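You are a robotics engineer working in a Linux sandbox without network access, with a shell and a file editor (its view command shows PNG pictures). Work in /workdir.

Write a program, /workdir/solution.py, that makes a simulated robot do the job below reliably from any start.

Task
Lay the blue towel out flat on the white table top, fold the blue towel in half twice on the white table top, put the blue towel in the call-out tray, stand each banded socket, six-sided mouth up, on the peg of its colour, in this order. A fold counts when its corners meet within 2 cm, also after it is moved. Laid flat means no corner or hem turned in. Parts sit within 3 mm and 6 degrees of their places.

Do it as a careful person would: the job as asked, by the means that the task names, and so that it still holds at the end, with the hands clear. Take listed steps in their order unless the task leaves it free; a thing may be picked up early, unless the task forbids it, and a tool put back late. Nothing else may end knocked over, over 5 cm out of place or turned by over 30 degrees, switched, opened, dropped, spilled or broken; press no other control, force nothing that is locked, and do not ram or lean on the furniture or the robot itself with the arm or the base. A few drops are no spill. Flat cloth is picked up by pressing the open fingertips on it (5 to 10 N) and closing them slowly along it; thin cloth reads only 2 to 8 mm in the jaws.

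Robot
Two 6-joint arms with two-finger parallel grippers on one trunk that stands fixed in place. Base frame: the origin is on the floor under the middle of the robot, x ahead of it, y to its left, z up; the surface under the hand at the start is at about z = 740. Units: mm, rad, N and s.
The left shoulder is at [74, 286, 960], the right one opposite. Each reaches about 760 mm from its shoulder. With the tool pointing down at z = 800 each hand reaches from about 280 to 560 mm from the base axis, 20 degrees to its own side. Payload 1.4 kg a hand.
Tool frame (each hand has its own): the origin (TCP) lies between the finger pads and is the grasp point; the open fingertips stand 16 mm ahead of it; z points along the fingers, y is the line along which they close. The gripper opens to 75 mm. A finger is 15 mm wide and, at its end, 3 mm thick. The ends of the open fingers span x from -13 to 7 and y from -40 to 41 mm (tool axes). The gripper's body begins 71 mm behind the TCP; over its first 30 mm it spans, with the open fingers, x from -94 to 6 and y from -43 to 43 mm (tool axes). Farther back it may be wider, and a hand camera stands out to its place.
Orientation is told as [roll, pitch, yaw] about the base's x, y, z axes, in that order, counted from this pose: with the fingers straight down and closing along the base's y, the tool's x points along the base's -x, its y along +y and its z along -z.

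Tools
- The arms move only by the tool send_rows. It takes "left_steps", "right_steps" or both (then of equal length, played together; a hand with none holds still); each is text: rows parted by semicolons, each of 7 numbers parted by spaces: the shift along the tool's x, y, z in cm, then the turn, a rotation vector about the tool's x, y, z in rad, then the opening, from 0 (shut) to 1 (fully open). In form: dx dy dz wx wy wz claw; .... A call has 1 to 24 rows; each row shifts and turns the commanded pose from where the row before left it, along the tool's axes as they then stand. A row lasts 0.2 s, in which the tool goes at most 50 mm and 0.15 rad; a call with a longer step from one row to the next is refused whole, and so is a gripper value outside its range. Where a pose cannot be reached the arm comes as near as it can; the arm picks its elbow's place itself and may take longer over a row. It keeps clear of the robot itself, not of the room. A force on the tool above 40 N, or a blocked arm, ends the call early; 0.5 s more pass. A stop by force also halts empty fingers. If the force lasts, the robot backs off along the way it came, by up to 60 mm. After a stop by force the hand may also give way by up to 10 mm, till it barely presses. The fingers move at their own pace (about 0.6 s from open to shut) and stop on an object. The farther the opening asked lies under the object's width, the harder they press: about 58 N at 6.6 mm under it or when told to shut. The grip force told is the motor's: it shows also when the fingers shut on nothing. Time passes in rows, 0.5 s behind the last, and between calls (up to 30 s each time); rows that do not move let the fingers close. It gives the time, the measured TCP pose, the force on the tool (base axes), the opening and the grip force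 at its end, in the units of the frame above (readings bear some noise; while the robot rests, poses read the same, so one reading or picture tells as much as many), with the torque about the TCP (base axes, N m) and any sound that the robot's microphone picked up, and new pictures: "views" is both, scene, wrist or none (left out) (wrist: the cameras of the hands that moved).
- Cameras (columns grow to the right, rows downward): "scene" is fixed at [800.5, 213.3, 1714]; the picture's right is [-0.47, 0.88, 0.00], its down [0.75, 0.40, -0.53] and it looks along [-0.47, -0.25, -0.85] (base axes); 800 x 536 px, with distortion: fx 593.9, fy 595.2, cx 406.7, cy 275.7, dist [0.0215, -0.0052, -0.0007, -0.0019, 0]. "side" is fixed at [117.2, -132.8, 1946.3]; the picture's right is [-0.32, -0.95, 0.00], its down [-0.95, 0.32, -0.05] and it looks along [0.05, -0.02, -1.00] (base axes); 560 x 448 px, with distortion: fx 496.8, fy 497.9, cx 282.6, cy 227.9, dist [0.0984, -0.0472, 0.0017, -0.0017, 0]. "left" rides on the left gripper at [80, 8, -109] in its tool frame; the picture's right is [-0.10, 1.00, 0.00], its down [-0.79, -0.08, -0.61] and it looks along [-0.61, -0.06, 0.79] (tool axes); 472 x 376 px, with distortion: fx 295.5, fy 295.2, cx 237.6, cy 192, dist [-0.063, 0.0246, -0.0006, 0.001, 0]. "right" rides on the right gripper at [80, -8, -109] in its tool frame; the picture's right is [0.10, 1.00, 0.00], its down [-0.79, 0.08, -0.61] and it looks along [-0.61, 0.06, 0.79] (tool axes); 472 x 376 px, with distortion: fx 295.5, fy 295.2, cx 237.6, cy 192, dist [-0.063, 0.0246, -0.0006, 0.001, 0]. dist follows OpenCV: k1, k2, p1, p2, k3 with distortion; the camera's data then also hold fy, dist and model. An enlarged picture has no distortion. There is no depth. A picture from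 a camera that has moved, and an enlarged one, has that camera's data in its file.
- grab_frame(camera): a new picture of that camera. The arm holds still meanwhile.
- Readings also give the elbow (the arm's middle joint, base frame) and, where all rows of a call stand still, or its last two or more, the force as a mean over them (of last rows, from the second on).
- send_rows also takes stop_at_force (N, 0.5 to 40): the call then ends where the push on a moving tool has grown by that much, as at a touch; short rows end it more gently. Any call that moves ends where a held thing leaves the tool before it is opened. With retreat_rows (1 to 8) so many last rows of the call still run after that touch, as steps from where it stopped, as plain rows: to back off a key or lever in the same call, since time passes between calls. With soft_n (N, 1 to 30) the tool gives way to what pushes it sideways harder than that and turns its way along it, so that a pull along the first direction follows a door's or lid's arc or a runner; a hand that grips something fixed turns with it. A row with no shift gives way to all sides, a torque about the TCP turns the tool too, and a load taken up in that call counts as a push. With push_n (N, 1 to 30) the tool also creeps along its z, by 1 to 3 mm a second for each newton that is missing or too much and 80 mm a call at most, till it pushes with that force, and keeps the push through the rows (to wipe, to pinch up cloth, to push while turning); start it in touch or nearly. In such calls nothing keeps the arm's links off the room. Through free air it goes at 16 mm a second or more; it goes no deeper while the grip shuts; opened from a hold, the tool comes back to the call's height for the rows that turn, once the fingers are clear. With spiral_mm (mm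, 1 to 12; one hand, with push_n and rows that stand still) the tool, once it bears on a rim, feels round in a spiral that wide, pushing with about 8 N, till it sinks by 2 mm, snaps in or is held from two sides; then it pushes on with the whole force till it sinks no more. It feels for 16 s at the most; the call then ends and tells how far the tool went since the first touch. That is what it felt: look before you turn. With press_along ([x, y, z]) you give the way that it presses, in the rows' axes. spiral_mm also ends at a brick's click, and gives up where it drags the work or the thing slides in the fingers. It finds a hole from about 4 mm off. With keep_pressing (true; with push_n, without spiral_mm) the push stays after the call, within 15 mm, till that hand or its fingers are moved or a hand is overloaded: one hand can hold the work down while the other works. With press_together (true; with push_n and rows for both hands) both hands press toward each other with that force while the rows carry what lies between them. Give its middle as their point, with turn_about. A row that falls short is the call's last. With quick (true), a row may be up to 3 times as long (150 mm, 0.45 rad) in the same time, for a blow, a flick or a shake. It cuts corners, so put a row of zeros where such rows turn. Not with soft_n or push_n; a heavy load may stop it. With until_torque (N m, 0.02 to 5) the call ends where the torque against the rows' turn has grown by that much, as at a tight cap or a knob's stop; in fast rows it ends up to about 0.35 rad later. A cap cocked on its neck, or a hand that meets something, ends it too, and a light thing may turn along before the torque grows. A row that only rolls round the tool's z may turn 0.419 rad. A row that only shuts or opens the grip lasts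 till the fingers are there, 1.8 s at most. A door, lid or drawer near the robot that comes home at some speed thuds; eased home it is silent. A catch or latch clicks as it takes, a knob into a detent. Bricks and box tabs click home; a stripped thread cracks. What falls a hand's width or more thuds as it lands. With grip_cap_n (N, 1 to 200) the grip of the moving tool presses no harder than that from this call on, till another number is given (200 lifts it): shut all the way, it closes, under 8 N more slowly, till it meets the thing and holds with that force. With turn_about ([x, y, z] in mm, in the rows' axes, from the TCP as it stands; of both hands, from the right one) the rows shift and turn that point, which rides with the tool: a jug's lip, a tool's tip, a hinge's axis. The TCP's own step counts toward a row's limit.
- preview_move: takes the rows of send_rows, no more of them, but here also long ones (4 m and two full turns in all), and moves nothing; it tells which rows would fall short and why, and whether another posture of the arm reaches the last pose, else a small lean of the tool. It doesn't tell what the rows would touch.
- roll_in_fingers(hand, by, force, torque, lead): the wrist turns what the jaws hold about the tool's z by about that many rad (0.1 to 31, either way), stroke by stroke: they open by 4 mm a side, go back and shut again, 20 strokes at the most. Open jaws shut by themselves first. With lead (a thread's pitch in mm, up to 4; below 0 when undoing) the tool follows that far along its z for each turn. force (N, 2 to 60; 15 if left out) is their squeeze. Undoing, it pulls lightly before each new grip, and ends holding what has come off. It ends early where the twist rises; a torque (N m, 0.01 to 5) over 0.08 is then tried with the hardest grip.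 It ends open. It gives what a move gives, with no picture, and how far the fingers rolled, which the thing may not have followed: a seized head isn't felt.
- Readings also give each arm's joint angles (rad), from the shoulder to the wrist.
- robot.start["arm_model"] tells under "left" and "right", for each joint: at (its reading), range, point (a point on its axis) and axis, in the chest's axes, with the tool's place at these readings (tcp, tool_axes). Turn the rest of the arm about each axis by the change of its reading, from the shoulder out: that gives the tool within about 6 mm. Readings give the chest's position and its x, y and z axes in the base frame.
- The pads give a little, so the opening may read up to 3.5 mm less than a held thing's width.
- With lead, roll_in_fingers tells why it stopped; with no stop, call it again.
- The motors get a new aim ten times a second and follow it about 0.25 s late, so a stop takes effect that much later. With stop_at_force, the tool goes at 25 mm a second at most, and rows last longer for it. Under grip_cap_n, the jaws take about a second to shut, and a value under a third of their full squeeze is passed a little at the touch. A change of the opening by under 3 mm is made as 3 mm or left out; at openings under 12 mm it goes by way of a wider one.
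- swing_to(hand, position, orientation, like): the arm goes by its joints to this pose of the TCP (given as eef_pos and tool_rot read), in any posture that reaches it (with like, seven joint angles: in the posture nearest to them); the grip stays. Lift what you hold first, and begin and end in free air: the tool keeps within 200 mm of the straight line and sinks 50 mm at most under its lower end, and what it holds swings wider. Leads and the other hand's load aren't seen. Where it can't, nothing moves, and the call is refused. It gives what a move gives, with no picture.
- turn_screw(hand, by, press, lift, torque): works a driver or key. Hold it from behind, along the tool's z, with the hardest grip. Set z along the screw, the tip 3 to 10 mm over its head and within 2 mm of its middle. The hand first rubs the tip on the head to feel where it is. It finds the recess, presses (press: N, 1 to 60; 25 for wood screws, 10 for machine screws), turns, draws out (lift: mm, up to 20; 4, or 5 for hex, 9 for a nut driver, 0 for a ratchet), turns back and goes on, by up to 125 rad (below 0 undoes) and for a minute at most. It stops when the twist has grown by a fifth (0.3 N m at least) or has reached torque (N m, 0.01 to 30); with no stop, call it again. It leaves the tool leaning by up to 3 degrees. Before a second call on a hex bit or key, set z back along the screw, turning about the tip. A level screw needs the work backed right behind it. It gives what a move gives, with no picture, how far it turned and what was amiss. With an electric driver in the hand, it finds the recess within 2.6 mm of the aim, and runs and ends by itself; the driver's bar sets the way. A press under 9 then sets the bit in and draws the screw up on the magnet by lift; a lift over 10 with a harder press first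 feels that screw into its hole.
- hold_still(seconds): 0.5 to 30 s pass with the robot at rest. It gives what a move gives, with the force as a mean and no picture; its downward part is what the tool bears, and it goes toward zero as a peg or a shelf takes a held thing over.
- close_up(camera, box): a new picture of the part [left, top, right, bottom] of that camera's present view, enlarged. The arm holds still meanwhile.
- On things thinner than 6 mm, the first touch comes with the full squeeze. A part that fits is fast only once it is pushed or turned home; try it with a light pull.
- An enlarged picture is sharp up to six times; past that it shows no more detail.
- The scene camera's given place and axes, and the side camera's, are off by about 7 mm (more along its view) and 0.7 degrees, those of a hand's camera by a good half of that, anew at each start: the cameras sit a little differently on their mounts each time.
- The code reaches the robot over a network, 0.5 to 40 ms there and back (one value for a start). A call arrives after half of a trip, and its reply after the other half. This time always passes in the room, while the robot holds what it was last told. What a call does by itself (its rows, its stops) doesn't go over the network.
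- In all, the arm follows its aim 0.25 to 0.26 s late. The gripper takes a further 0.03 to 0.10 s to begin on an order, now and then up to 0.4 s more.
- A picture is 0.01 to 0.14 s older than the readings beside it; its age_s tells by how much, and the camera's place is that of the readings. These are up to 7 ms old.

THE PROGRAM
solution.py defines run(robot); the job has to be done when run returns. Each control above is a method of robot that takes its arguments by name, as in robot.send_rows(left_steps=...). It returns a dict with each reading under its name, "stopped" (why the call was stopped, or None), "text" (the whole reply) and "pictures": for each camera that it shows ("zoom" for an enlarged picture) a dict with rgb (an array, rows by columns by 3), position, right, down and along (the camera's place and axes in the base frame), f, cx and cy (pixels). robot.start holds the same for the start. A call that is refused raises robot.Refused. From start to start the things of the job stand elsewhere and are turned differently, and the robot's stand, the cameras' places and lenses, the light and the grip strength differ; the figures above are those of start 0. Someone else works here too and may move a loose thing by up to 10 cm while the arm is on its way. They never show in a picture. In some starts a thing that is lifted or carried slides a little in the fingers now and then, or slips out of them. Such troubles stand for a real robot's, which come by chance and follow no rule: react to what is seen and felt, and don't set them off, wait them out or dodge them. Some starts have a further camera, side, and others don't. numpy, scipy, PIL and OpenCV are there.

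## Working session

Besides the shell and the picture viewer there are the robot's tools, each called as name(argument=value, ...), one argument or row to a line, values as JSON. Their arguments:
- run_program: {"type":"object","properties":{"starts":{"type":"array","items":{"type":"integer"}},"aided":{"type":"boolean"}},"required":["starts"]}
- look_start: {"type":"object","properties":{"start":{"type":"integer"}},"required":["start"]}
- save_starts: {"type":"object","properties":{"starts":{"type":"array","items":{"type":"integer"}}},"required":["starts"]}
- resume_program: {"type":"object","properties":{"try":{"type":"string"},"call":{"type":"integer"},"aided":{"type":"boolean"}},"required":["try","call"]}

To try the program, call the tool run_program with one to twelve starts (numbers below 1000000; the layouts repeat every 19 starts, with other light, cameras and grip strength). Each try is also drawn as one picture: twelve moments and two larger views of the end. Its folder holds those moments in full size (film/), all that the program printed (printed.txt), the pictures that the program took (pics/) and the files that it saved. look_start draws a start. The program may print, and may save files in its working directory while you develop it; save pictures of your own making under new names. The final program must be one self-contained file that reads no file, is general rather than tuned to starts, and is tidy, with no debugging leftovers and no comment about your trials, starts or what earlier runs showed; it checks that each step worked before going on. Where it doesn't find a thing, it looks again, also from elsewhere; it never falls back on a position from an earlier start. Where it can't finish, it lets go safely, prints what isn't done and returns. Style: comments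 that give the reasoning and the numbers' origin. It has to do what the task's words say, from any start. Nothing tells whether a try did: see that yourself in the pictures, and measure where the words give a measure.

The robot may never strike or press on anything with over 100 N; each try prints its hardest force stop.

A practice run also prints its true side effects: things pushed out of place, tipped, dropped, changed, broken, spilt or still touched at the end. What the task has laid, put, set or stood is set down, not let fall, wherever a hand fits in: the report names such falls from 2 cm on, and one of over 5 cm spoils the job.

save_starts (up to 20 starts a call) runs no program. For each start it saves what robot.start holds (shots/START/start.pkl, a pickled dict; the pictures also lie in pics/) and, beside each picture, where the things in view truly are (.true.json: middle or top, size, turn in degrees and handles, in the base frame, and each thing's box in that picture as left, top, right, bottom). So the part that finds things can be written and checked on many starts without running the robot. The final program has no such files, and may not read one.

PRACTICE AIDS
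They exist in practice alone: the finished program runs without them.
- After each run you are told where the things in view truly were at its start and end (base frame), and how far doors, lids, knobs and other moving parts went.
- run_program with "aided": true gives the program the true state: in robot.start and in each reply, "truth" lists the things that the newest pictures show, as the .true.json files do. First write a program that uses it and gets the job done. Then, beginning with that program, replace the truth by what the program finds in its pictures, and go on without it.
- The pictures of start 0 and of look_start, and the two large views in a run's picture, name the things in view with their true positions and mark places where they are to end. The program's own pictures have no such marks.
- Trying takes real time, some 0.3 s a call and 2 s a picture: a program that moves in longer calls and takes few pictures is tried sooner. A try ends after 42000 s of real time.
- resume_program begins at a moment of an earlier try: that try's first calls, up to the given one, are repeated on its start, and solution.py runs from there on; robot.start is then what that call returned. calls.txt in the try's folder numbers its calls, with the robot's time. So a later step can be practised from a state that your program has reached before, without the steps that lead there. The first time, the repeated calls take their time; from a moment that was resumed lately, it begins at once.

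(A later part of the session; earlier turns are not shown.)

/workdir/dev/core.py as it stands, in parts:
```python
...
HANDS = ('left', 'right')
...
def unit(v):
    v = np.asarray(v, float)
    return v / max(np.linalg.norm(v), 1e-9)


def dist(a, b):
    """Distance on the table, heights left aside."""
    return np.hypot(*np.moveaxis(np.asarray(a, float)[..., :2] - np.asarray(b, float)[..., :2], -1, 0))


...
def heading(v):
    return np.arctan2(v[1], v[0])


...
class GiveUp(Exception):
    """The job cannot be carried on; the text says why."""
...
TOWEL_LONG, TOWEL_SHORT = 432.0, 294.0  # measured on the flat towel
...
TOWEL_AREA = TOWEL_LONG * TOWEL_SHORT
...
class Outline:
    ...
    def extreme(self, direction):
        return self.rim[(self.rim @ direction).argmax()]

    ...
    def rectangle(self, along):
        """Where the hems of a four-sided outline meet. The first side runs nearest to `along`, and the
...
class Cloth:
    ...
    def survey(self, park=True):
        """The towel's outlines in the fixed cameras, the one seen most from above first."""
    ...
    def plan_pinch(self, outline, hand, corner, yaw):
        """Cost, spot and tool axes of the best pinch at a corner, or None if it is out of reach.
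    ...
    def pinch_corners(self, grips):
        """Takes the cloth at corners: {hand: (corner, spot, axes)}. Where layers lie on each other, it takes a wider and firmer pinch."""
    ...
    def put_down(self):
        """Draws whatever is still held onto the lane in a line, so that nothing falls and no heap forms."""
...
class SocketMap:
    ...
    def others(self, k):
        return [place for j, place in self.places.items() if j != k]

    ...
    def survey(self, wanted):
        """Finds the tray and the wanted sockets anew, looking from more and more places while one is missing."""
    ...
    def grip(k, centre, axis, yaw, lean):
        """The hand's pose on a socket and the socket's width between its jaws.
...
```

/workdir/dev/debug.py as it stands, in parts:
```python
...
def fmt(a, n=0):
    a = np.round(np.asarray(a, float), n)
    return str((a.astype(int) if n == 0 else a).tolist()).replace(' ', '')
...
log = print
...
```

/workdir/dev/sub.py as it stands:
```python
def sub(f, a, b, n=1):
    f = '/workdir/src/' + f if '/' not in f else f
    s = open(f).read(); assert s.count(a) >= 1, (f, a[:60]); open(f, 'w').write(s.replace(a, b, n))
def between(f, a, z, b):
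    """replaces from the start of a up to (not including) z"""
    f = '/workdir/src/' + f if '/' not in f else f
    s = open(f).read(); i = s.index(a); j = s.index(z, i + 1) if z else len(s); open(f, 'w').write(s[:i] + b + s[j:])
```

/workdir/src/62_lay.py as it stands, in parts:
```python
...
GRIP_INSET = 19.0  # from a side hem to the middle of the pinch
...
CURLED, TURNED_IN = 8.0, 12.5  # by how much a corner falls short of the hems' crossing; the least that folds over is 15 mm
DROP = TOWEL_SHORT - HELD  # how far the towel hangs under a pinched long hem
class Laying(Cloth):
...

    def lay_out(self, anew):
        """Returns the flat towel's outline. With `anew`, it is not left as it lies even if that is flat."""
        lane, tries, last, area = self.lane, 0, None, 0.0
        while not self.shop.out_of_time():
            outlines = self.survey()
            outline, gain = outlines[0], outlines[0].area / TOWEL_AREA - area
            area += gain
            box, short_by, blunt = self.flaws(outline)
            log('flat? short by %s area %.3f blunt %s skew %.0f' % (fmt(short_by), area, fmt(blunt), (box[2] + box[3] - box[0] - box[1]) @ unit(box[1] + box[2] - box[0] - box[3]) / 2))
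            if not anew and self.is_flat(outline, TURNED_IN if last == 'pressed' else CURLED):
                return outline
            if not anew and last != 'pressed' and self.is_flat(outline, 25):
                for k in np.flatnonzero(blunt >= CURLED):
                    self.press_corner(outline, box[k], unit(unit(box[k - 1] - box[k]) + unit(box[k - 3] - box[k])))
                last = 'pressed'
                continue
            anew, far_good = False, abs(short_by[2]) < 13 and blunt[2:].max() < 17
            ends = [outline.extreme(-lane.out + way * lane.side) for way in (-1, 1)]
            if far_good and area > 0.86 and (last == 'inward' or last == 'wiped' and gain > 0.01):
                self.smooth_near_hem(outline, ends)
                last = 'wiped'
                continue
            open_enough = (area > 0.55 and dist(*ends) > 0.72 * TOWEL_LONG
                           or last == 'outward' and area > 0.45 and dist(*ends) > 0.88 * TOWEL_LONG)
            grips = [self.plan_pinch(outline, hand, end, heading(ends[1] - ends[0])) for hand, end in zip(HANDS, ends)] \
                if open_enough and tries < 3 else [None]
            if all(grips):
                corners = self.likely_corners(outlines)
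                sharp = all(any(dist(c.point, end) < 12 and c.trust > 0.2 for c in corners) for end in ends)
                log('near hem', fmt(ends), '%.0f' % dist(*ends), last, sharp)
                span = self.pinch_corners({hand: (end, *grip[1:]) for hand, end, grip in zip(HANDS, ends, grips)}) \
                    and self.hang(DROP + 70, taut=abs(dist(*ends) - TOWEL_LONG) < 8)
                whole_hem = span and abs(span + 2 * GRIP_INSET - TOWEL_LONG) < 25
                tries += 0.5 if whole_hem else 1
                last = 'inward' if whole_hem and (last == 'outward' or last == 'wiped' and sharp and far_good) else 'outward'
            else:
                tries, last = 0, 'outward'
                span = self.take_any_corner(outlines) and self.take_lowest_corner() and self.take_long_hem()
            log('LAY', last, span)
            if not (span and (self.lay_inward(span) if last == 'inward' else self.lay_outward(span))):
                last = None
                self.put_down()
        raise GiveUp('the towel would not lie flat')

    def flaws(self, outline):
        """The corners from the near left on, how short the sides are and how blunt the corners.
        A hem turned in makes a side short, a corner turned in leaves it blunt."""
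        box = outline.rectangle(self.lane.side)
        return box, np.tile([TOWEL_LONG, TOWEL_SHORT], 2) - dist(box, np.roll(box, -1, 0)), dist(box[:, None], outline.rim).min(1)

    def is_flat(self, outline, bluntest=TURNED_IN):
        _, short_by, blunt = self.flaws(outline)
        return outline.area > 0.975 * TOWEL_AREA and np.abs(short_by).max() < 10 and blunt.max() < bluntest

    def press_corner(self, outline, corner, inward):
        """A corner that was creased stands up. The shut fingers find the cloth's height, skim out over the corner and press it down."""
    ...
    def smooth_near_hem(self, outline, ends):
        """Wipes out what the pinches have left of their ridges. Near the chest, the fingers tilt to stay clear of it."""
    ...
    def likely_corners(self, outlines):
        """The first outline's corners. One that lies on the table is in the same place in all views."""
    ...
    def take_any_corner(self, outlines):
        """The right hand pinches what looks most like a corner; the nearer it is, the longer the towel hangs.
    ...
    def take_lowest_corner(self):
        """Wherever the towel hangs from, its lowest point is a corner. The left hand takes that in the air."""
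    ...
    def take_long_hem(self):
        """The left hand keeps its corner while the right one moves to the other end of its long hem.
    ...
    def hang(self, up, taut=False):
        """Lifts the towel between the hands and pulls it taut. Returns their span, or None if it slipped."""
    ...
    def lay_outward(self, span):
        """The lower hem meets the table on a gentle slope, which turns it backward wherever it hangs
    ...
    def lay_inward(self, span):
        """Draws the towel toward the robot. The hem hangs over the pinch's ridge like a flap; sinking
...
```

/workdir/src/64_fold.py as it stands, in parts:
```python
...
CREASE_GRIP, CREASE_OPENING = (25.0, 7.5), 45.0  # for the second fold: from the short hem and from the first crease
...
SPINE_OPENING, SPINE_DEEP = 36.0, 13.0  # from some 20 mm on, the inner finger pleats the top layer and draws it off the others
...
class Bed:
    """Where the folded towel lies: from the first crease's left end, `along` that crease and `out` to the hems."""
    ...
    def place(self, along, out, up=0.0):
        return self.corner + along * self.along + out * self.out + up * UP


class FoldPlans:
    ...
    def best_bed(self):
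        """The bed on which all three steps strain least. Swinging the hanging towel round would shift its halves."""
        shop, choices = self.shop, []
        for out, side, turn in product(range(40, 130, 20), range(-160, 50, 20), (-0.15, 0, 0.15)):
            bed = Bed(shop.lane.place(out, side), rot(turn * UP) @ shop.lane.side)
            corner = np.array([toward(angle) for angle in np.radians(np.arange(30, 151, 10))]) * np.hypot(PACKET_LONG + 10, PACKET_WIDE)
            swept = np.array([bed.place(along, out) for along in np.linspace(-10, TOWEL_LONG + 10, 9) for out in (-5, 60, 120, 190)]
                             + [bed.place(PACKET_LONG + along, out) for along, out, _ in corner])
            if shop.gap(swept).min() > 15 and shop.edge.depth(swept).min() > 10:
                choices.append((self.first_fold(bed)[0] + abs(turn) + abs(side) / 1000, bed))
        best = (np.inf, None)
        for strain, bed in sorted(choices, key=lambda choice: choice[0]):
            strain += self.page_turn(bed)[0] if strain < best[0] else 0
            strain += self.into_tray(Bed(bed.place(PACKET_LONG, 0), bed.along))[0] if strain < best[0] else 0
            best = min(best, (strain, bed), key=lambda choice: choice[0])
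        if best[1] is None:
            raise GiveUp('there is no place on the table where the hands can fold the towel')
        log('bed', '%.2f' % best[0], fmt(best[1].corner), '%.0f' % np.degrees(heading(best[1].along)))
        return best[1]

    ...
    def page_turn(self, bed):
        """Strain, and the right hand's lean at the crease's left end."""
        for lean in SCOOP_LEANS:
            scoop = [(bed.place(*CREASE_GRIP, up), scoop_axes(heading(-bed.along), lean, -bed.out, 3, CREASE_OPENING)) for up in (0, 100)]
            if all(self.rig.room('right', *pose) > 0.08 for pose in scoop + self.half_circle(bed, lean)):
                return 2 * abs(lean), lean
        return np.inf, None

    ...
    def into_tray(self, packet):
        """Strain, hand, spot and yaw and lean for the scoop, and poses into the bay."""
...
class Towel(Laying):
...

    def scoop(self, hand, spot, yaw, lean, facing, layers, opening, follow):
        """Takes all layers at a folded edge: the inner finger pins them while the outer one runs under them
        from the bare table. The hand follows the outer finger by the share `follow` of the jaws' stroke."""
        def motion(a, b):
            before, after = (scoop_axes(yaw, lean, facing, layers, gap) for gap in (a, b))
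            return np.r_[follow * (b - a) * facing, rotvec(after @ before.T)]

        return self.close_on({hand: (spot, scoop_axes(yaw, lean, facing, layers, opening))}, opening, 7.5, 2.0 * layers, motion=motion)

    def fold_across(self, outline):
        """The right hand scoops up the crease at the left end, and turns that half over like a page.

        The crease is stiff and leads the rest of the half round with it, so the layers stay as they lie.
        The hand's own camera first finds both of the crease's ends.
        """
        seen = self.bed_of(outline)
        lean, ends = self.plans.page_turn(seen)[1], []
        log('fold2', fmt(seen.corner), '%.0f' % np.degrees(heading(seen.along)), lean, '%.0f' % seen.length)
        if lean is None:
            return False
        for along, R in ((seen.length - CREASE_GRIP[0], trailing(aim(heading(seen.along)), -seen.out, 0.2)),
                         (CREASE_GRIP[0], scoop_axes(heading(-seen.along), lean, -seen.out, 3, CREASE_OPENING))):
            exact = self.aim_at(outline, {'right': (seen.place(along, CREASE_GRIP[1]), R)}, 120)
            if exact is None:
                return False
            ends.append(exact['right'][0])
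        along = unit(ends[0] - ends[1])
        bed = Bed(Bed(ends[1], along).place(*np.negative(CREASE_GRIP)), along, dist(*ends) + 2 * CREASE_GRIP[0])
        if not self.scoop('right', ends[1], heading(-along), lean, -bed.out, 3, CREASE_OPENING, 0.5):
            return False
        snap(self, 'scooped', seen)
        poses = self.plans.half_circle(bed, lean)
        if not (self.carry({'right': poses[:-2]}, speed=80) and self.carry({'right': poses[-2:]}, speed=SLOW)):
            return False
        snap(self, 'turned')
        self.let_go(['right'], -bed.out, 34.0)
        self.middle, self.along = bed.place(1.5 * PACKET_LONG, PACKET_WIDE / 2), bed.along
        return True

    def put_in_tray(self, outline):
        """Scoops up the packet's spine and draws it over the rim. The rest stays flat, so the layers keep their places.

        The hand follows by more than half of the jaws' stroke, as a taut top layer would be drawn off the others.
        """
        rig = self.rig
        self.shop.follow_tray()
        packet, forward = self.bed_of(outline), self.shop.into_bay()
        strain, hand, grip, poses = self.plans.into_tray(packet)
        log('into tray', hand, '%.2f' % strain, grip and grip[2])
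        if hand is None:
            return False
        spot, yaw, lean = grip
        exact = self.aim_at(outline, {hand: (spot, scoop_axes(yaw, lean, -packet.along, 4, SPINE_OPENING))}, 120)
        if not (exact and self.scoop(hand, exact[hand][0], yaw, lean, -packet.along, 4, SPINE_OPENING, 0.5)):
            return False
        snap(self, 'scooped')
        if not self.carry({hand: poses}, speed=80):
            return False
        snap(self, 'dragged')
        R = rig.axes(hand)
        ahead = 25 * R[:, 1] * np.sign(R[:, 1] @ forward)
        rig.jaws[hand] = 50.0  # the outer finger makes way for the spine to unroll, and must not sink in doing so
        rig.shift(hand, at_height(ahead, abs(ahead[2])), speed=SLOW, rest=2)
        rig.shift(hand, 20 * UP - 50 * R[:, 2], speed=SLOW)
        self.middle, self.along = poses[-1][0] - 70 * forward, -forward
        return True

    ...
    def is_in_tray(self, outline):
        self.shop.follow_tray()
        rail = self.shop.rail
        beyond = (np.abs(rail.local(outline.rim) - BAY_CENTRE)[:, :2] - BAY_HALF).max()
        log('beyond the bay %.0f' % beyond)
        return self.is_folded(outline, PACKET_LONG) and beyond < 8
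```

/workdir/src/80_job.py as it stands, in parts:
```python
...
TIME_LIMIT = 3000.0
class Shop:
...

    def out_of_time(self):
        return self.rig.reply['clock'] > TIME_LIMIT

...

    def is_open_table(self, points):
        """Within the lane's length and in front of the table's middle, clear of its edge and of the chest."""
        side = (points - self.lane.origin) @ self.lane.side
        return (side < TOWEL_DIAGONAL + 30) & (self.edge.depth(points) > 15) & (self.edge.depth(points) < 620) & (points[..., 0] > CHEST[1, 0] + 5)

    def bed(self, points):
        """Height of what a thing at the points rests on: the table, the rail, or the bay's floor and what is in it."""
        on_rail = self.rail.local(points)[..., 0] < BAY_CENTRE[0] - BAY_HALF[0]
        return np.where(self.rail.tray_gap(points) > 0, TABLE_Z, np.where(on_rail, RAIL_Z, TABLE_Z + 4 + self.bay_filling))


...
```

View /workdir/tmp/a.png

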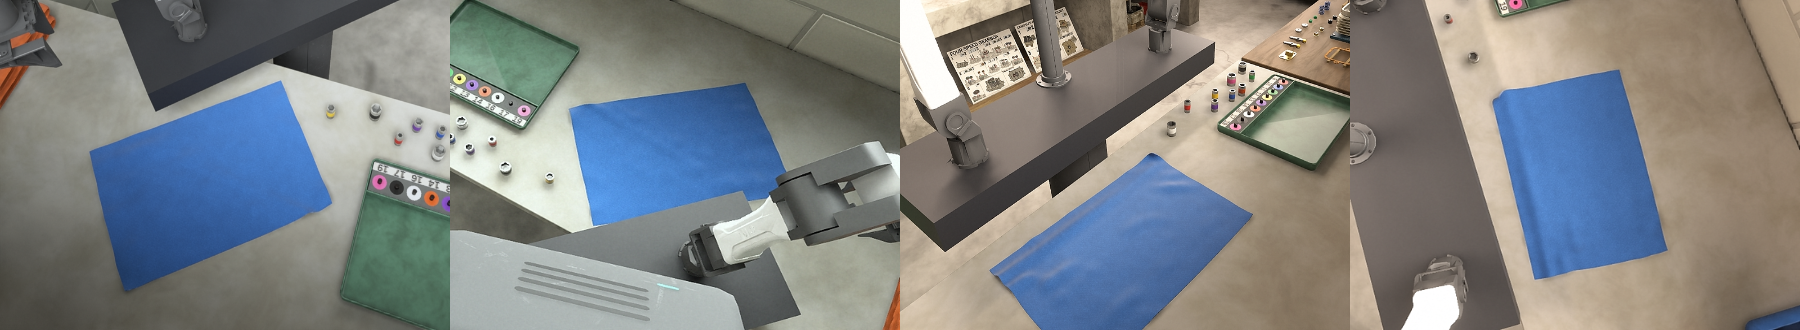

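```bash
cd /workdir && awk '/^fold2/{f=1} f&&/^flat\?/{exit} f' runs/113_start9/log.txt | cut -c1-150 | head -32
```

```text
fold2 [227,-162,740] -93 0.0 430
  #266 t507 r5 r [191,-565,863] F[0,2,0] o74.9 g0 
as_seen [-9.945,-7.927,0.018,-0.015] 81 0.95
  #269 t514 r24 r [244,-234,864] F[1,0,-1] o74.9 g0 
  #270 t515 r5 r [224,-186,862] F[-4,-2,-2] o74.9 g0 
as_seen [-2.554,2.357,0.017,0.011] 73 1.00
  #273 t518 r3 r [229,-186,807] F[0,0,2] o44.8 g0 
  #274 t523 r24 r [116,-513,936] F[-1,4,-2] o74.9 g0 
  #275 t524 r4 r [52,-558,949] F[1,4,-2] o74.9 g0 
survey at 277 2
     towel [[344,-607,741],[350,-596,747],[368,-166,742],[370,-169,741]] 0.52 top 758.0 apart ['14', '442']
STEP 1 False
RES state1 t524 #277 open 0.52 d01 14 d23 4 d03 439 d12 430 d02 442 d13 428
folded? over [1,-6,5,1] blunt [2,2,7,6] area 0.992
fold2 [227,-162,740] -93 0.0 430
  #278 t526 r5 r [192,-570,866] F[1,0,2] o74.9 g0 
as_seen [-9.393,-7.556,0.022,-0.013] 80 0.95
  #281 t533 r24 r [245,-231,863] F[2,-1,1] o74.9 g0 
  #282 t534 r5 r [224,-183,860] F[1,0,0] o74.9 g0 
as_seen [-2.729,2.491,0.02,0.013] 72 1.00
  #285 t536 r3 r [229,-186,807] F[0,1,2] o44.8 g0 
  #286 t542 r24 r [117,-514,937] F[0,3,-2] o74.9 g0 
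  #287 t543 r4 r [54,-560,949] F[0,5,-2] o74.9 g0 
survey at 289 2
     towel [[344,-607,741],[350,-596,747],[368,-166,742],[370,-169,741]] 0.52 top 758.0 apart ['14', '442']
STEP 1 False
RES state1 t543 #289 open 0.52 d01 14 d23 4 d03 439 d12 430 d02 442 d13 428
folded? over [1,-6,5,1] blunt [2,2,7,6] area 0.991
fold2 [227,-162,740] -93 0.0 430
  #290 t545 r5 r [190,-565,866] F[0,2,0] o74.9 g0 
as_seen [-9.372,-7.977,0.022,-0.015] 82 0.94
  #293 t552 r24 r [244,-233,866] F[-1,-2,0] o74.9 g0 
```

```bash
cd /workdir && for s in 2 3 4 5 7 9 11 12 16 17; do grep -E "^(bed|fold2|fold1)" runs/113_start$s/log.txt | awk '!seen[$0]++' | cut -c1-60 | sed 's/np.float64//g' | tr '\n' '|' | cut -c1-220; echo " s$s"; done
```

```text
bed 0.44 [235,100,740] -81|fold1 0.0 ((0.0), (0.0))|fold2 [236,103,740] -81 0.0 432|
 s2
bed 1.41 [237,-164,740] -96|fold1 0.7166666666666667 ((0.65), (0.0))|fold2 [246,-162,740] -97 0.0 429|
 s3
bed 0.46 [245,100,740] -81|fold1 0.0 ((0.0), (0.0))|fold2 [246,104,740] -80 0.1 437|
 s4
bed 1.45 [235,-210,740] -90|fold1 0.8333333333333334 ((0.7000000000000001), np|fold2 [245,-210,740] -90 0.0 430|
 s5
bed 1.73 [237,-154,740] -96|fold1 0.5833333333333334 ((0.4), (0.0))|fold2 [228,-146,740] -94 0.0 434|
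 s7
bed 1.42 [237,-164,740] -96|fold1 0.5833333333333334 ((0.4), (0.0))|fold2 [227,-162,740] -93 0.0 430|fold1 0.6333333333333333 ((0.5), (0.0))|fold2 [251,-161,740] -96 0.0 433|
 s9
bed 0.44 [235,100,740] -81|fold1 0.0 ((0.0), (0.0))|fold2 [230,100,740] -80 0.0 434|
 s11
bed 0.40 [235,80,740] -81|fold1 0.0 ((0.0), (0.0))|fold2 [239,87,740] -84 0.0 433|
 s12
bed 1.11 [295,-140,740] -90|fold1 0.6333333333333334 ((0.35000000000000003), n|fold2 [298,-136,740] -89 0.0 432|fold1 0.5833333333333333 ((0.2), (0.0))|fold2 [304,-133,740] -90 0.0 434|
 s16
bed 1.06 [273,-132,740] -84|fold1 0.55 ((0.4), (0.0))|fold2 [275,-126,740] -85 0.0 428|
 s17
```

```bash
cd /workdir && for s in 2 3 4 5 7 9 11 12 16 17; do grep -E "^(RES state|folded\?|beyond)" runs/113_start$s/log.txt | awk '!seen[$0]++' | sed -E 's/RES (state.) .*/\n\1/; s/folded\? over//; s/beyond the bay/bay/' | tr '\n' ' ' | sed 's/  */ /g' | cut -c1-260; echo " s$s"; done
cd dev && python3 - <<'EOF'
from sub import *
sub('64_fold.py', "            strain += self.page_turn(bed)[0] if strain < best[0] else 0\n",
 "            strain += self.page_turn(Bed(bed.place(0, -12), bed.along))[0] if strain < best[0] else 0  # the crease may land this much nearer\n")
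sub('64_fold.py', "CREASE_OPENING)) for up in (0, 100)]", "CREASE_OPENING)) for up in (0, 30, 60, 100)]")
between('62_lay.py', "    def lay_out(self, anew):", "    def flaws(self, outline):", '''    def lay_out(self, anew):
        """Returns the flat towel's outline. With `anew`, it is not left as it lies even if that is flat."""
        lane, tries, last, area, turn_over = self.lane, 0, None, 0.0, None
        while not self.shop.out_of_time():
            outlines = self.survey()
            outline, gain = outlines[0], outlines[0].area / TOWEL_AREA - area
            area += gain
            box, short_by, blunt = self.flaws(outline)
            if area > 0.93:
                turn_over = self.lies_on_wrong_face(outline) and not self.shop.out_of_time(0.5)
            log('flat? short by %s area %.3f blunt %s turn %s' % (fmt(short_by), area, fmt(blunt), turn_over))
            keep = not (anew or turn_over)
            if keep and self.is_flat(outline, TURNED_IN if last == 'pressed' else CURLED):
                return outline
            if keep and last != 'pressed' and self.is_flat(outline, 25):
                for k in np.flatnonzero(blunt >= CURLED):
                    self.press_corner(outline, box[k], unit(unit(box[k - 1] - box[k]) + unit(box[k - 3] - box[k])))
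                last = 'pressed'
                continue
            anew, far_good = False, abs(short_by[2]) < 13 and blunt[2:].max() < 17
            ends = [outline.extreme(-lane.out + way * lane.side) for way in (-1, 1)]
            if far_good and not turn_over and area > 0.86 and (last == 'inward' or last == 'wiped' and gain > 0.01):
                self.smooth_near_hem(outline, ends)
                last = 'wiped'
                continue
            open_enough = (area > 0.55 and dist(*ends) > 0.72 * TOWEL_LONG
                           or last == 'outward' and area > 0.45 and dist(*ends) > 0.88 * TOWEL_LONG)
            grips = [self.plan_pinch(outline, hand, end, heading(ends[1] - ends[0])) for hand, end in zip(HANDS, ends)] \\
                if open_enough and tries < 3 else [None]
            if all(grips):
                corners = self.likely_corners(outlines)
                sharp = all(any(dist(c.point, end) < 12 and c.trust > 0.2 for c in corners) for end in ends)
                log('near hem', fmt(ends), '%.0f' % dist(*ends), last, sharp)
                span = self.pinch_corners({hand: (end, *grip[1:]) for hand, end, grip in zip(HANDS, ends, grips)}) \\
                    and self.hang(DROP + 70, taut=abs(dist(*ends) - TOWEL_LONG) < 8)
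                whole_hem = span and abs(span + 2 * GRIP_INSET - TOWEL_LONG) < 25
                tries += 0.3 if whole_hem else 1
                inward = whole_hem and not turn_over and (last == 'outward' or last == 'wiped' and sharp and far_good)
            else:
                tries, inward, turn_over = 0, False, None
                span = self.take_any_corner(outlines) and self.take_lowest_corner() and self.take_long_hem()
            last = 'inward' if inward else 'outward'
            log('LAY', last, span)
            if not (span and (self.lay_inward(span) if inward else self.lay_outward(span))):
                last = turn_over = None
                self.put_down()
            elif not inward and turn_over is not None:  # laying it outward turns the towel over
                turn_over = not turn_over
        raise GiveUp('the towel would not lie flat')

    def lies_on_wrong_face(self, outline):
        """One of the towel's diagonals is 5 to 25 mm shorter than the other, and its corners curl up once they have
        been creased. The near left corner ends on top of the packet, so it must not be one of these."""
        box = outline.rectangle(self.lane.side)
        from_left, from_right = (np.ptp(outline.rim @ unit(box[k + 2] - box[k])) for k in (0, 1))
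        log('diagonals %.1f' % (from_left - from_right))
        return from_left < from_right - 3.5

''')
sub('80_job.py', "    def out_of_time(self):\n        return self.rig.reply['clock'] > TIME_LIMIT", "    def out_of_time(self, share=1.0):\n        return self.rig.reply['clock'] > share * TIME_LIMIT")
between('80_job.py', "    def is_open_table(self, points):", "    def bed(self, points):", "")
sub('64_fold.py', "        strain, hand, grip, poses = self.plans.into_tray(packet)\n        log('into tray', hand, '%.2f' % strain, grip and grip[2])", "        _, hand, grip, poses = self.plans.into_tray(packet)\n        log('into tray', hand, '%.2f' % _, grip and grip[2])")
sub('64_fold.py', '''so the layers keep their places.

        The hand follows by more than half of the jaws' stroke, as a taut top layer would be drawn off the others.
        """''', 'so the layers keep their places."""')
sub('64_fold.py', "def scoop(self, hand, spot, yaw, lean, facing, layers, opening, follow):", "def scoop(self, hand, spot, yaw, lean, facing, layers, opening):")
sub('64_fold.py', "The hand follows the outer finger by the share `follow` of the jaws' stroke.", "The hand follows by half of the jaws' stroke, which keeps the inner finger at rest.")
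sub('64_fold.py', "np.r_[follow * (b - a) * facing,", "np.r_[(b - a) / 2 * facing,")
sub('64_fold.py', "3, CREASE_OPENING, 0.5):", "3, CREASE_OPENING):")
sub('64_fold.py', "4, SPINE_OPENING, 0.5)):", "4, SPINE_OPENING)):")
EOF
grep -n "is_open_table\|on_level" ../src/*.py
```

```text
 state1 [0,-2,2,-1] blunt [2,0,4,4] area 0.998 state2 [-1,8,1,3] blunt [5,8,5,4] area 1.044 state3 bay -3 [4,5,7,5] blunt [7,2,5,3] area 1.069 
 s2
 state1 [-3,-3,2,0] blunt [5,1,7,4] area 0.990 state2 [0,3,-1,2] blunt [5,9,3,3] area 1.025 state3 bay -6 [6,8,9,4] blunt [5,8,4,2] area 1.084 
 s3
 state0 state1 [4,-3,5,-5] blunt [1,1,3,8] area 1.002 state2 [2,1,2,2] blunt [7,4,3,5] area 1.027 state3 bay 2 [6,5,7,5] blunt [5,3,2,4] area 1.078 
 s4
 state1 [0,0,3,0] blunt [6,1,4,4] area 1.015 state2 [0,1,3,2] blunt [5,2,4,2] area 1.028 state3 bay -1 [5,6,6,6] blunt [5,3,4,3] area 1.071 
 s5
 state1 [2,2,6,-1] blunt [7,1,5,13] area 1.022 state2 [0,3,2,2] blunt [3,8,4,4] area 1.025 state3 bay 1 [3,7,5,3] blunt [2,2,3,5] area 1.060 
 s7
 state1 [1,-6,5,1] blunt [2,1,7,6] area 0.992 state1 [1,-6,5,1] blunt [2,2,7,6] area 0.992 state1 [1,-6,5,1] blunt [2,2,7,6] area 0.991 state1 state1 [1,-2,5,-4] blunt [3,1,5,7] area 0.998 state2 [0,5,2,4] blunt [3,1,2,5] area 1.049 state3 bay 3 [7,7,7,5] blun
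 s9
 state1 [4,-3,5,1] blunt [1,2,8,4] area 1.016 state2 [2,6,3,3] blunt [4,7,4,5] area 1.053 state3 bay -3 [4,4,8,4] blunt [5,3,6,5] area 1.067 
 s11
 state1 [4,-4,5,-1] blunt [0,0,6,3] area 1.008 state2 [1,7,4,4] blunt [5,6,4,5] area 1.058 state3 bay 2 [4,0,7,7] blunt [5,7,5,6] area 1.062 
 s12
 state1 [4,-5,7,1] blunt [2,0,8,4] area 1.001 state2 [-1,12,2,5] blunt [5,16,7,3] area 1.062 state3 bay 6 [6,18,8,5] blunt [9,16,5,0] area 1.110 state1 [2,-5,5,0] blunt [2,0,7,4] area 0.994 state2 [-1,11,4,6] blunt [7,10,3,6] area 1.063 state3 bay -3 [6,13,10,
 s16
 state1 [-2,-1,4,2] blunt [3,2,7,6] area 1.004 state2 [-2,2,0,2] blunt [4,10,8,3] area 1.013 state3 bay -7 [7,5,9,5] blunt [4,7,6,2] area 1.078 
 s17
../src/20_view.py:48:    def on_level(self, pixels, z):
```

```bash
cd /workdir && cat src/72_sockets.py
```

```text
# ----------------------------------------------------------------------------------------------
# Keeping track of the sockets, and planning their moves
# ----------------------------------------------------------------------------------------------

LYING = [toward(a) for a in np.radians(range(0, 180, 15))]
LEANS = np.r_[np.arange(-0.7, 0.81, 0.1), 0.85]  # beyond these the gripper's body or its camera meets the table
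FAIR_FIT = 0.25  # sockets score 0.3 to 0.7, other things mostly less than this
TIPPING = 0.25   # rad; the slimmest socket rights itself from atan(8.5 / 15) = 0.5
CARRY_Z = RAIL_Z + 2 * HALF_LENGTH + 8  # a carried socket's foot passes over those on the pegs
BOX = np.vstack([np.eye(3), -np.eye(3)])


def upright(axis):
    return abs(axis[2]) > 0.9


def gripped(axis, R):
    """A socket's axis in the tool's axes once the jaws have shut, which turn it along or across them."""
    axis = axis @ R
    return unit(axis * ([0, 1, 0] if abs(axis[1]) > 0.85 else [1, 0, 1]))


class SocketMap:
    """Sockets go by their place k in COLOURS. `places` holds their middles, `mouths` their axes."""

    def __init__(self, shop):
        self.shop, self.rig = shop, shop.rig
        self.places, self.mouths = shop.sockets, {}
        self.sights, self.seated = [], set()
        self.first_sights, self.first_places = [], []
        self.doubts, self.blocked = [], []  # where a hand found no socket, and where it did not get to
        self.hand = None
        self.failures = np.zeros(9)
        self.random = np.random.default_rng(0)  # varies the grips after a failure, so that it is not repeated

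    def peg(self, k):
        """Where the socket's middle belongs."""
        return self.shop.rail.place(PEGS[k]) + HALF_LENGTH * UP

    def others(self, k):
        return [place for j, place in self.places.items() if j != k]

    def use(self, hand):
        self.rig.park([other for other in HANDS if other != hand])
        self.hand = hand

    def follow_tray(self):
        self.rig.park()
        self.shop.follow_tray()
        self.places.update({k: self.peg(k) for k in self.seated})

    def looks(self):
        """Batches of close-ups: the fixed cameras' of the tray and the table before it, then theirs
        of the table round about, then the hands'."""
        rig, rail = self.rig, self.shop.rail

        def fixed(middles):
            tiles = [rail.place([(x + u, y + v, 0) for u in (-170, 170) for v in (-160, 160)]) for x, y in middles]
            return [Sight(rig.look_at(name, tile), tile.mean(0)) for name in rig.fixed for tile in tiles
                    if rig.outlook(name).shows(tile.mean(0))]

        yield fixed([(-70, 180), (-70, -70), (-70, -320)])
        yield fixed([(190, 130), (190, -130), (190, -400), (-70, -570)])
        for x, y in ((-20, 90), (-20, -90), (-130, 170), (-130, -10), (-130, -190), (-130, -370)):
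            middle = rail.place([x, y, 0])
            hand = min(HANDS, key=lambda hand: dist(middle, SHOULDER[hand]))
            self.use(hand)
            yaw = heading(middle - SHOULDER[hand]) + self.random.uniform(-0.6, 0.6)
            rig.move({hand: rig.way_to(hand, *rig.carry_poses(hand, [middle + 140 * UP + 50 * toward(yaw)], yaw)[0])}, speed=240, rest=1)
            yield [Sight(rig.look(hand), middle)]

    def survey(self, wanted):
        """Finds the tray and the wanted sockets anew, looking from more and more places while one is missing."""
        shop = self.shop
        self.follow_tray()
        for k in wanted:
            self.places.pop(k, None)
        beds = shop.rail.place(Plan([90, -200, 0], 540, 2.0).points().reshape(-1, 3))
        beds = beds[(shop.edge.depth(beds) > 0) & (shop.edge.depth(beds) < 560)]
        beds = at_height(beds, shop.bed(beds))
        self.sights, fits, found = [], [], {}

        def unsure(least):
            return [k for k in wanted if k not in found or found[k][0] < least]

        for batch in self.looks():
            self.sights += batch
            shown = [beds[sight.view.shows(beds)] for sight in batch]
            shown = [near[sight.clutter(near + 10 * UP) > BARE] for near, sight in zip(shown, batch)]
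            for axes in ([UP], LYING):
                for k in unsure(1.6 * FAIR_FIT):
                    fits += [(*self.weigh(k, fit, sight), k) for near, sight in zip(shown, batch)
                             for fit in sight.search(k, near, axes, 3, self.others(k))]
                found = self.assign(fits)
            if not unsure(1.2 * FAIR_FIT):
                break
        for k, (_, centre, axis) in found.items():
            axis = UP if upright(axis) else axis
            evidence = sum(sight.mouth_evidence(k, sight.refine(k, centre, axis, 2.5 * np.eye(3), 0.03)[1], axis)
                           for sight in self.sights if sight.view.shows(centre, 20))
            self.places[k], self.mouths[k] = centre, -axis if evidence < (-0.05 if self.failures[k] else -0.3) else axis  # untouched, they seldom tumble
        self.doubts = [doubt for doubt in self.doubts if doubt[0] in self.places]
        if not self.first_sights and not unsure(FAIR_FIT):
            self.first_sights, self.first_places = self.sights, list(self.places.values())
        log('sockets', len(self.sights), ' '.join('%s %.2f%s' % (COLOURS[k][:3], f[0], '' if upright(f[2]) else '_') for k, f in sorted(found.items()))); check_sockets(self)

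    def weigh(self, k, fit, sight):
        """A fit's score, raised if the other camera agrees. It is lowered if the first survey shows
        the same where no socket stood, and each time a hand has found nothing there."""
        score, centre, axis = fit

        def scores(sights, same_camera):
            return [other.refine(k, centre, axis, 2.5 * np.eye(3), 0.03, self.others(k))[0] for other in sights
                    if (np.linalg.norm(other.view.p - sight.view.p) < 50) == same_camera and other.view.shows(centre, 20)]

        if score > 0.6 * FAIR_FIT:
            score += 0.3 * (max(scores(self.sights, False), default=FAIR_FIT) - FAIR_FIT)
            if all(dist(centre, place) > 15 for place in self.first_places):
                score += 0.12 - max(scores(self.first_sights, True), default=0.12)
        if upright(axis) and dist(centre, self.shop.rail.place(PEGS)).min() < 8:  # from above, an empty peg on its disc looks much the same
            score -= 0.15
        return score - 0.1 * sum(j == k and dist(centre, place) < 12 for j, place in self.doubts), centre, axis

    def assign(self, fits):
        """The best fit of each colour such that no two sockets are in one place."""
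        found, taken = {}, list(self.places.values())
        for score, centre, axis, k in sorted(fits, key=lambda fit: -fit[0]):
            if score > FAIR_FIT and k not in found and all(dist(centre, place) > 15 for place in taken):
                found[k] = score, centre, axis
                taken.append(centre)
        return found

    def inspect(self, hand, k, doubt=0.15):
        """Updates a socket's pose from the hand's own camera. False if it is not where it was seen.

        Its ends are swapped if the evidence against the known mouth is more than `doubt`.
        """
        centre, mouth, others = self.places[k], self.mouths[k], self.others(k)
        sight = Sight(self.rig.look_at(hand, centre + 40 * BOX), centre)
        beds = Plan(centre - UP * resting_height(k, mouth), 18, 1.0).points().reshape(-1, 3)
        axes = [mouth] if upright(mouth) else [rot([0, 0, turn]) @ mouth for turn in (0, -0.25, 0.25)]
        guesses = [(centre, mouth)] + [fit[1:] for fit in sight.search(k, beds, axes, 2, others)]
        score, centre, axis = max((sight.refine(k, *guess, np.diag([2.5, 2.5, 1.5]), 0.03 if upright(mouth) else 0.08, others)
                                   for guess in guesses), key=lambda fit: fit[0])
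        rival = max((sight.refine(j, centre, axis, np.eye(3), 0.02, others)[0] for j in range(9) if j != k and j not in self.seated), default=0.0)
        log('inspect', COLOURS[k], '%.2f rival %.2f' % (score, rival), 'moved', fmt(centre - self.places[k], 1), 'axis', fmt(axis, 2)); check_one(k, centre)
        if score < max(0.8 * FAIR_FIT, rival):
            self.doubts += [(k, self.places[k])] * bool(score < max(0.5 * FAIR_FIT, rival - 0.05) or self.failures[k] > 2)
            return False
        axis = -axis if sight.mouth_evidence(k, centre, axis) < -doubt else axis
        self.places[k], self.mouths[k] = centre, UP * np.sign(axis[2]) if upright(axis) else axis
        return True

    def on_pegs(self, name, wanted):
        """Those of the wanted sockets that a camera shows on their pegs, to the task's 3 mm."""
        rail, pegs = self.shop.rail, np.array([self.peg(k) for k in wanted])
        sight = Sight(self.rig.look_at(name, pegs[:, None] + BOX * [35, 55, 25] @ rail.R.T), pegs.mean(0))
        sight.agree_with(rail, at_height(pegs.mean(0), RAIL_Z), 60 + dist(pegs, pegs.mean(0)).max())
        fits = {k: sight.refine(k, peg, UP, 1.5 * np.eye(3), 0.02, self.others(k)) for k, peg in zip(wanted, pegs)}
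        log('pegs', name, ' '.join('%d:%.2f/%.1f' % (k, f[0], np.linalg.norm(f[1] - self.peg(k))) for k, f in sorted(fits.items())))
        return {k for k, (score, centre, _) in fits.items() if score > FAIR_FIT and np.linalg.norm(centre - self.peg(k)) < 3}

    def check_pegs(self):
        """A hand at work may have knocked a socket off its peg again."""
        self.follow_tray()
        if self.seated:
            self.seated = set().union(*(self.on_pegs(name, sorted(self.seated)) for name in self.rig.fixed))

    def obstacles(self, k):
        """Points on the tray's rim and on all other sockets and pegs."""
        rail, ring = self.shop.rail, np.linspace(0, 2 * np.pi, 12, endpoint=False)
        corners = np.array([(x, y, TABLE_Z + 28 - RAIL_Z) for x, y in ((TRAY_X[0] + 2, 2 - TRAY_Y), (TRAY_X[1] - 2, 2 - TRAY_Y),
                                                                      (TRAY_X[1] - 2, TRAY_Y - 2), (TRAY_X[0] + 2, TRAY_Y - 2))])
        points = [rail.place(np.linspace(a, b, 70)) for a, b in zip(corners, np.roll(corners, 1, 0))]
        points += [rail.place(PEGS[j] + arc(PEG_RADIUS, PEG_HEIGHT, ring[::2])[:, :3]) for j in range(9)]
        for j in set(self.places) - {k}:
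            axes = Rotation.align_vectors([self.mouths[j]], [UP])[0].as_matrix()
            points += [self.places[j] + arc(RADII[j], along, ring)[:, :3] @ axes.T for along in (-15, -5, 5, 15)]
        return np.vstack(points)

    @staticmethod
    def grip(k, centre, axis, yaw, lean):
        """The hand's pose on a socket and the socket's width between its jaws.

        A standing socket is held above its middle. A lying one is held by its sides or by its ends,
        with the fingers' lowest corner 1.5 mm or more over its bed.
        """
        R = aim(yaw, lean)
        if upright(axis):
            return centre + 5 * UP + 9 * R[:, 2], R, 2 * RADII[k]
        tip = centre + 5 * np.sin(lean) * toward(yaw) + (max(4, 1.5 + 7.5 * abs(np.sin(lean))) - RADII[k]) * UP
        return tip, R, 2 * HALF_LENGTH * abs(axis @ R[:, 1]) + 2 * RADII[k] * abs(axis @ toward(yaw))

    @staticmethod
    def over(tip, R):
        """Where the fingers wait over a grip. Leaning far, the camera would look past it from straight above."""
        over = at_height(tip - 40 * max(R[:, 2] @ toward(yaw_of(R)), 0) * toward(yaw_of(R)), max(tip[2] + 45, CARRY_Z + 8))
        return over + max(45 - chest_gap(over), 0) * AHEAD

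    @staticmethod
    def finger_gap(tip, R, opening, obstacles):
        """The fingers are wedges: 15 by 3 mm at their ends, 30 by 26 at their roots."""
        x, y, z = ((obstacles[dist(obstacles, tip) < 90] - tip) @ R).T
        back = np.maximum(-z, 0)
        beside = np.maximum(np.maximum(opening / 2 - np.abs(y), np.abs(y) - opening / 2 - 3 - 0.33 * back), 0)
        return np.linalg.norm([np.maximum(np.abs(x) - 8 - 0.1 * back, 0), beside, np.maximum(z, 0)], axis=0).min(initial=20)

    def strain(self, hand, grip, spare, obstacles):
        """A cost that grows as the hand comes near its limits or its fingers near things, and if
        the chest keeps its camera from seeing the socket."""
        tip, R, width = grip
        room = self.rig.room(hand, tip, R)
        room = room > 0.04 and min(room, self.rig.room(hand, self.over(tip, R), R))
        if room <= 0.04 or any(h == hand and dist(tip, place) < 25 and np.abs(R - axes).max() < 0.18 for h, place, axes in self.blocked):
            return np.inf
        gap = self.finger_gap(tip, R, width + spare, obstacles)
        camera = self.over(tip, R) + R @ (self.rig.arms[hand].mount[0] - FINGER_END)
        view = chest_gap(np.linspace(camera, at_height(tip, TABLE_Z + 8), 30)).min()
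        return np.inf if view < 3 else 0.3 * max(10 - gap, 0) + 8 * (gap < 1) + 10 * max(0.2 - room, 0) + 0.4 * max(15 - view, 0)

    def best_grip(self, hand, k, centre, axis, lean, spare, obstacles, quarter=0):
        """Cost and yaw of the easiest grip with that lean, the jaws `spare` mm wider than the socket.
        On a lying socket, the yaw is about that many quarter turns from the axis."""
        bearing, best = heading(centre - SHOULDER[hand]), (np.inf, None)
        if upright(axis):
            yaws = [(0.5 * abs(turn), bearing + turn) for turn in np.arange(-1.8, 1.81, 0.15)]
        else:
            yaws = [(5 * abs(askew), heading(axis) + quarter * np.pi / 2 + askew) for askew in (0, 0.3, -0.3, 0.7, -0.7)[:5 - quarter % 2 * 2]]
        for cost, yaw in sorted(yaws):
            cost += self.failures[k] * self.random.uniform(0, 0.7)
            if cost < best[0]:
                cost += self.strain(hand, self.grip(k, centre, axis, yaw, lean), spare, obstacles)
                if cost < best[0]:
                    best = cost, yaw
        return best

    def plan_move(self, k, start, goal):
        """(hand, yaw, lean) of the grip and (middle, yaw, lean) of the release for a standing socket, or None.
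        It stays upright only if the lean is the same at both ends."""
        obstacles, best = self.obstacles(k), (np.inf, None)
        for lean in sorted(LEANS, key=abs):
            for hand in HANDS:
                cost = 2 * abs(lean) + 0.7 * (hand != self.hand)
                if cost < best[0]:
                    put = self.best_grip(hand, k, goal, UP, lean, 6, obstacles)
                    pick = self.best_grip(hand, k, start, UP, lean, 14, obstacles) if cost + put[0] < best[0] else put
                    if cost + put[0] + pick[0] < best[0]:
                        best = cost + put[0] + pick[0], ((hand, pick[1], lean), (goal, put[1], lean))
        return best[1]

    def free_spots(self, k, near, allowed=None, berth=PEG_PITCH):
        """Places on bare table where a socket can be set down, the near and roomy ones first."""
        shop = self.shop
        spots = at_height(shop.rail.place([(x, y, 0) for x in range(-220, 200, 15) for y in range(-520, 200, 15)]), TABLE_Z)
        clutter = np.fmin.reduce([sight.clutter(spots) for sight in self.sights])
        room = np.min([shop.edge.depth(spots), shop.gap(spots, k) + 14, spots[:, 0] - CHEST[1, 0]], 0)
        order = np.argsort(dist(spots, near) + 10 * np.maximum(berth + 15 - room, 0))
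        return [spots[i] for i in order if room[i] > berth and not clutter[i] > 2 * BARE and (allowed is None or allowed(spots[i]))]

    def turning_places(self, k, obstacles):
        """Spots and yaws at which a hand is free to lean both ways."""
        places = []
        for spot in self.free_spots(k, self.places[k], berth=62)[:200:5]:
            hand = min(HANDS, key=lambda hand: dist(spot, SHOULDER[hand]))
            places += [(spot, yaw) for yaw in heading(spot - SHOULDER[hand]) + np.array([1.3, -1.3, 0.8, -0.8, 0.3, -0.3]) if all(
                self.strain(hand, self.grip(k, spot + RADII[k] * UP, toward(yaw), yaw, lean), 20, obstacles) < 3 for lean in (-0.7, 0.7))]
        return places

    def plan_turn(self, k):
        """Like plan_move, for a socket that is not mouth up: gripped at one lean and released at another,
        it turns by up to 85 degrees. Where that does not right it, it is laid where the next turn will."""
        centre, mouth, obstacles, choices = self.places[k], self.mouths[k], self.obstacles(k), []
        for hand, lean, quarter in product(HANDS, LEANS, range(1 if upright(mouth) else 4)):
            cost, yaw = self.best_grip(hand, k, centre, mouth, lean, 8, obstacles, quarter)
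            for last in LEANS[:-1] if cost < np.inf else []:
                axis = aim(0, last) @ gripped(mouth, aim(yaw, lean))
                rise = np.arcsin(np.clip(axis[2], -1, 1))
                if min(np.pi / 2 - rise, abs(rise)) < TIPPING:
                    worth = cost + 0.5 * abs(last) + (12 * (np.pi / 2 - rise) if upright(axis) else 6 + 8 * abs(rise))
                    choices.append((worth, (hand, yaw, lean), last, axis))
        places, tried = self.turning_places(k, obstacles), set()
        for _, pick, last, axis in sorted(choices, key=lambda choice: choice[0]):
            across = np.pi / 2 * (abs(axis[1]) > 0.85)  # held by its ends
            for (spot, yaw), flip in product(places, (0, np.pi)) if (pick[0], last, across) not in tried else []:
                goal, yaw = spot + resting_height(k, axis) * UP, yaw + flip + across
                if self.strain(pick[0], (goal - 4 * UP, aim(yaw, last), 2 * HALF_LENGTH), 10, obstacles) < 8:
                    return pick, (goal, yaw, last)
            tried.add((pick[0], last, across))
        return None

    def plan(self, k, allowed):
        """The next move toward the peg, or, with `allowed`, to a spot that passes this test."""
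        centre, peg = self.places[k], self.peg(k)
        if self.mouths[k][2] < 0.9:
            return self.plan_turn(k)
        direct = not allowed and all(dist(place, peg) > 22 for place in self.others(k))
        plan = direct and self.plan_move(k, centre, peg)
        if plan:
            return plan
        if allowed or direct or self.shop.rail.tray_gap(centre) == 0:
            spots = self.free_spots(k, peg if direct else centre, allowed)[:150]
            for spot in spots[::len(spots) // 30 + 1]:
                plan = self.plan_move(k, centre, spot + HALF_LENGTH * UP)
                if plan and (not direct or self.plan_move(k, spot + HALF_LENGTH * UP, peg)):
                    return plan
        return None
```

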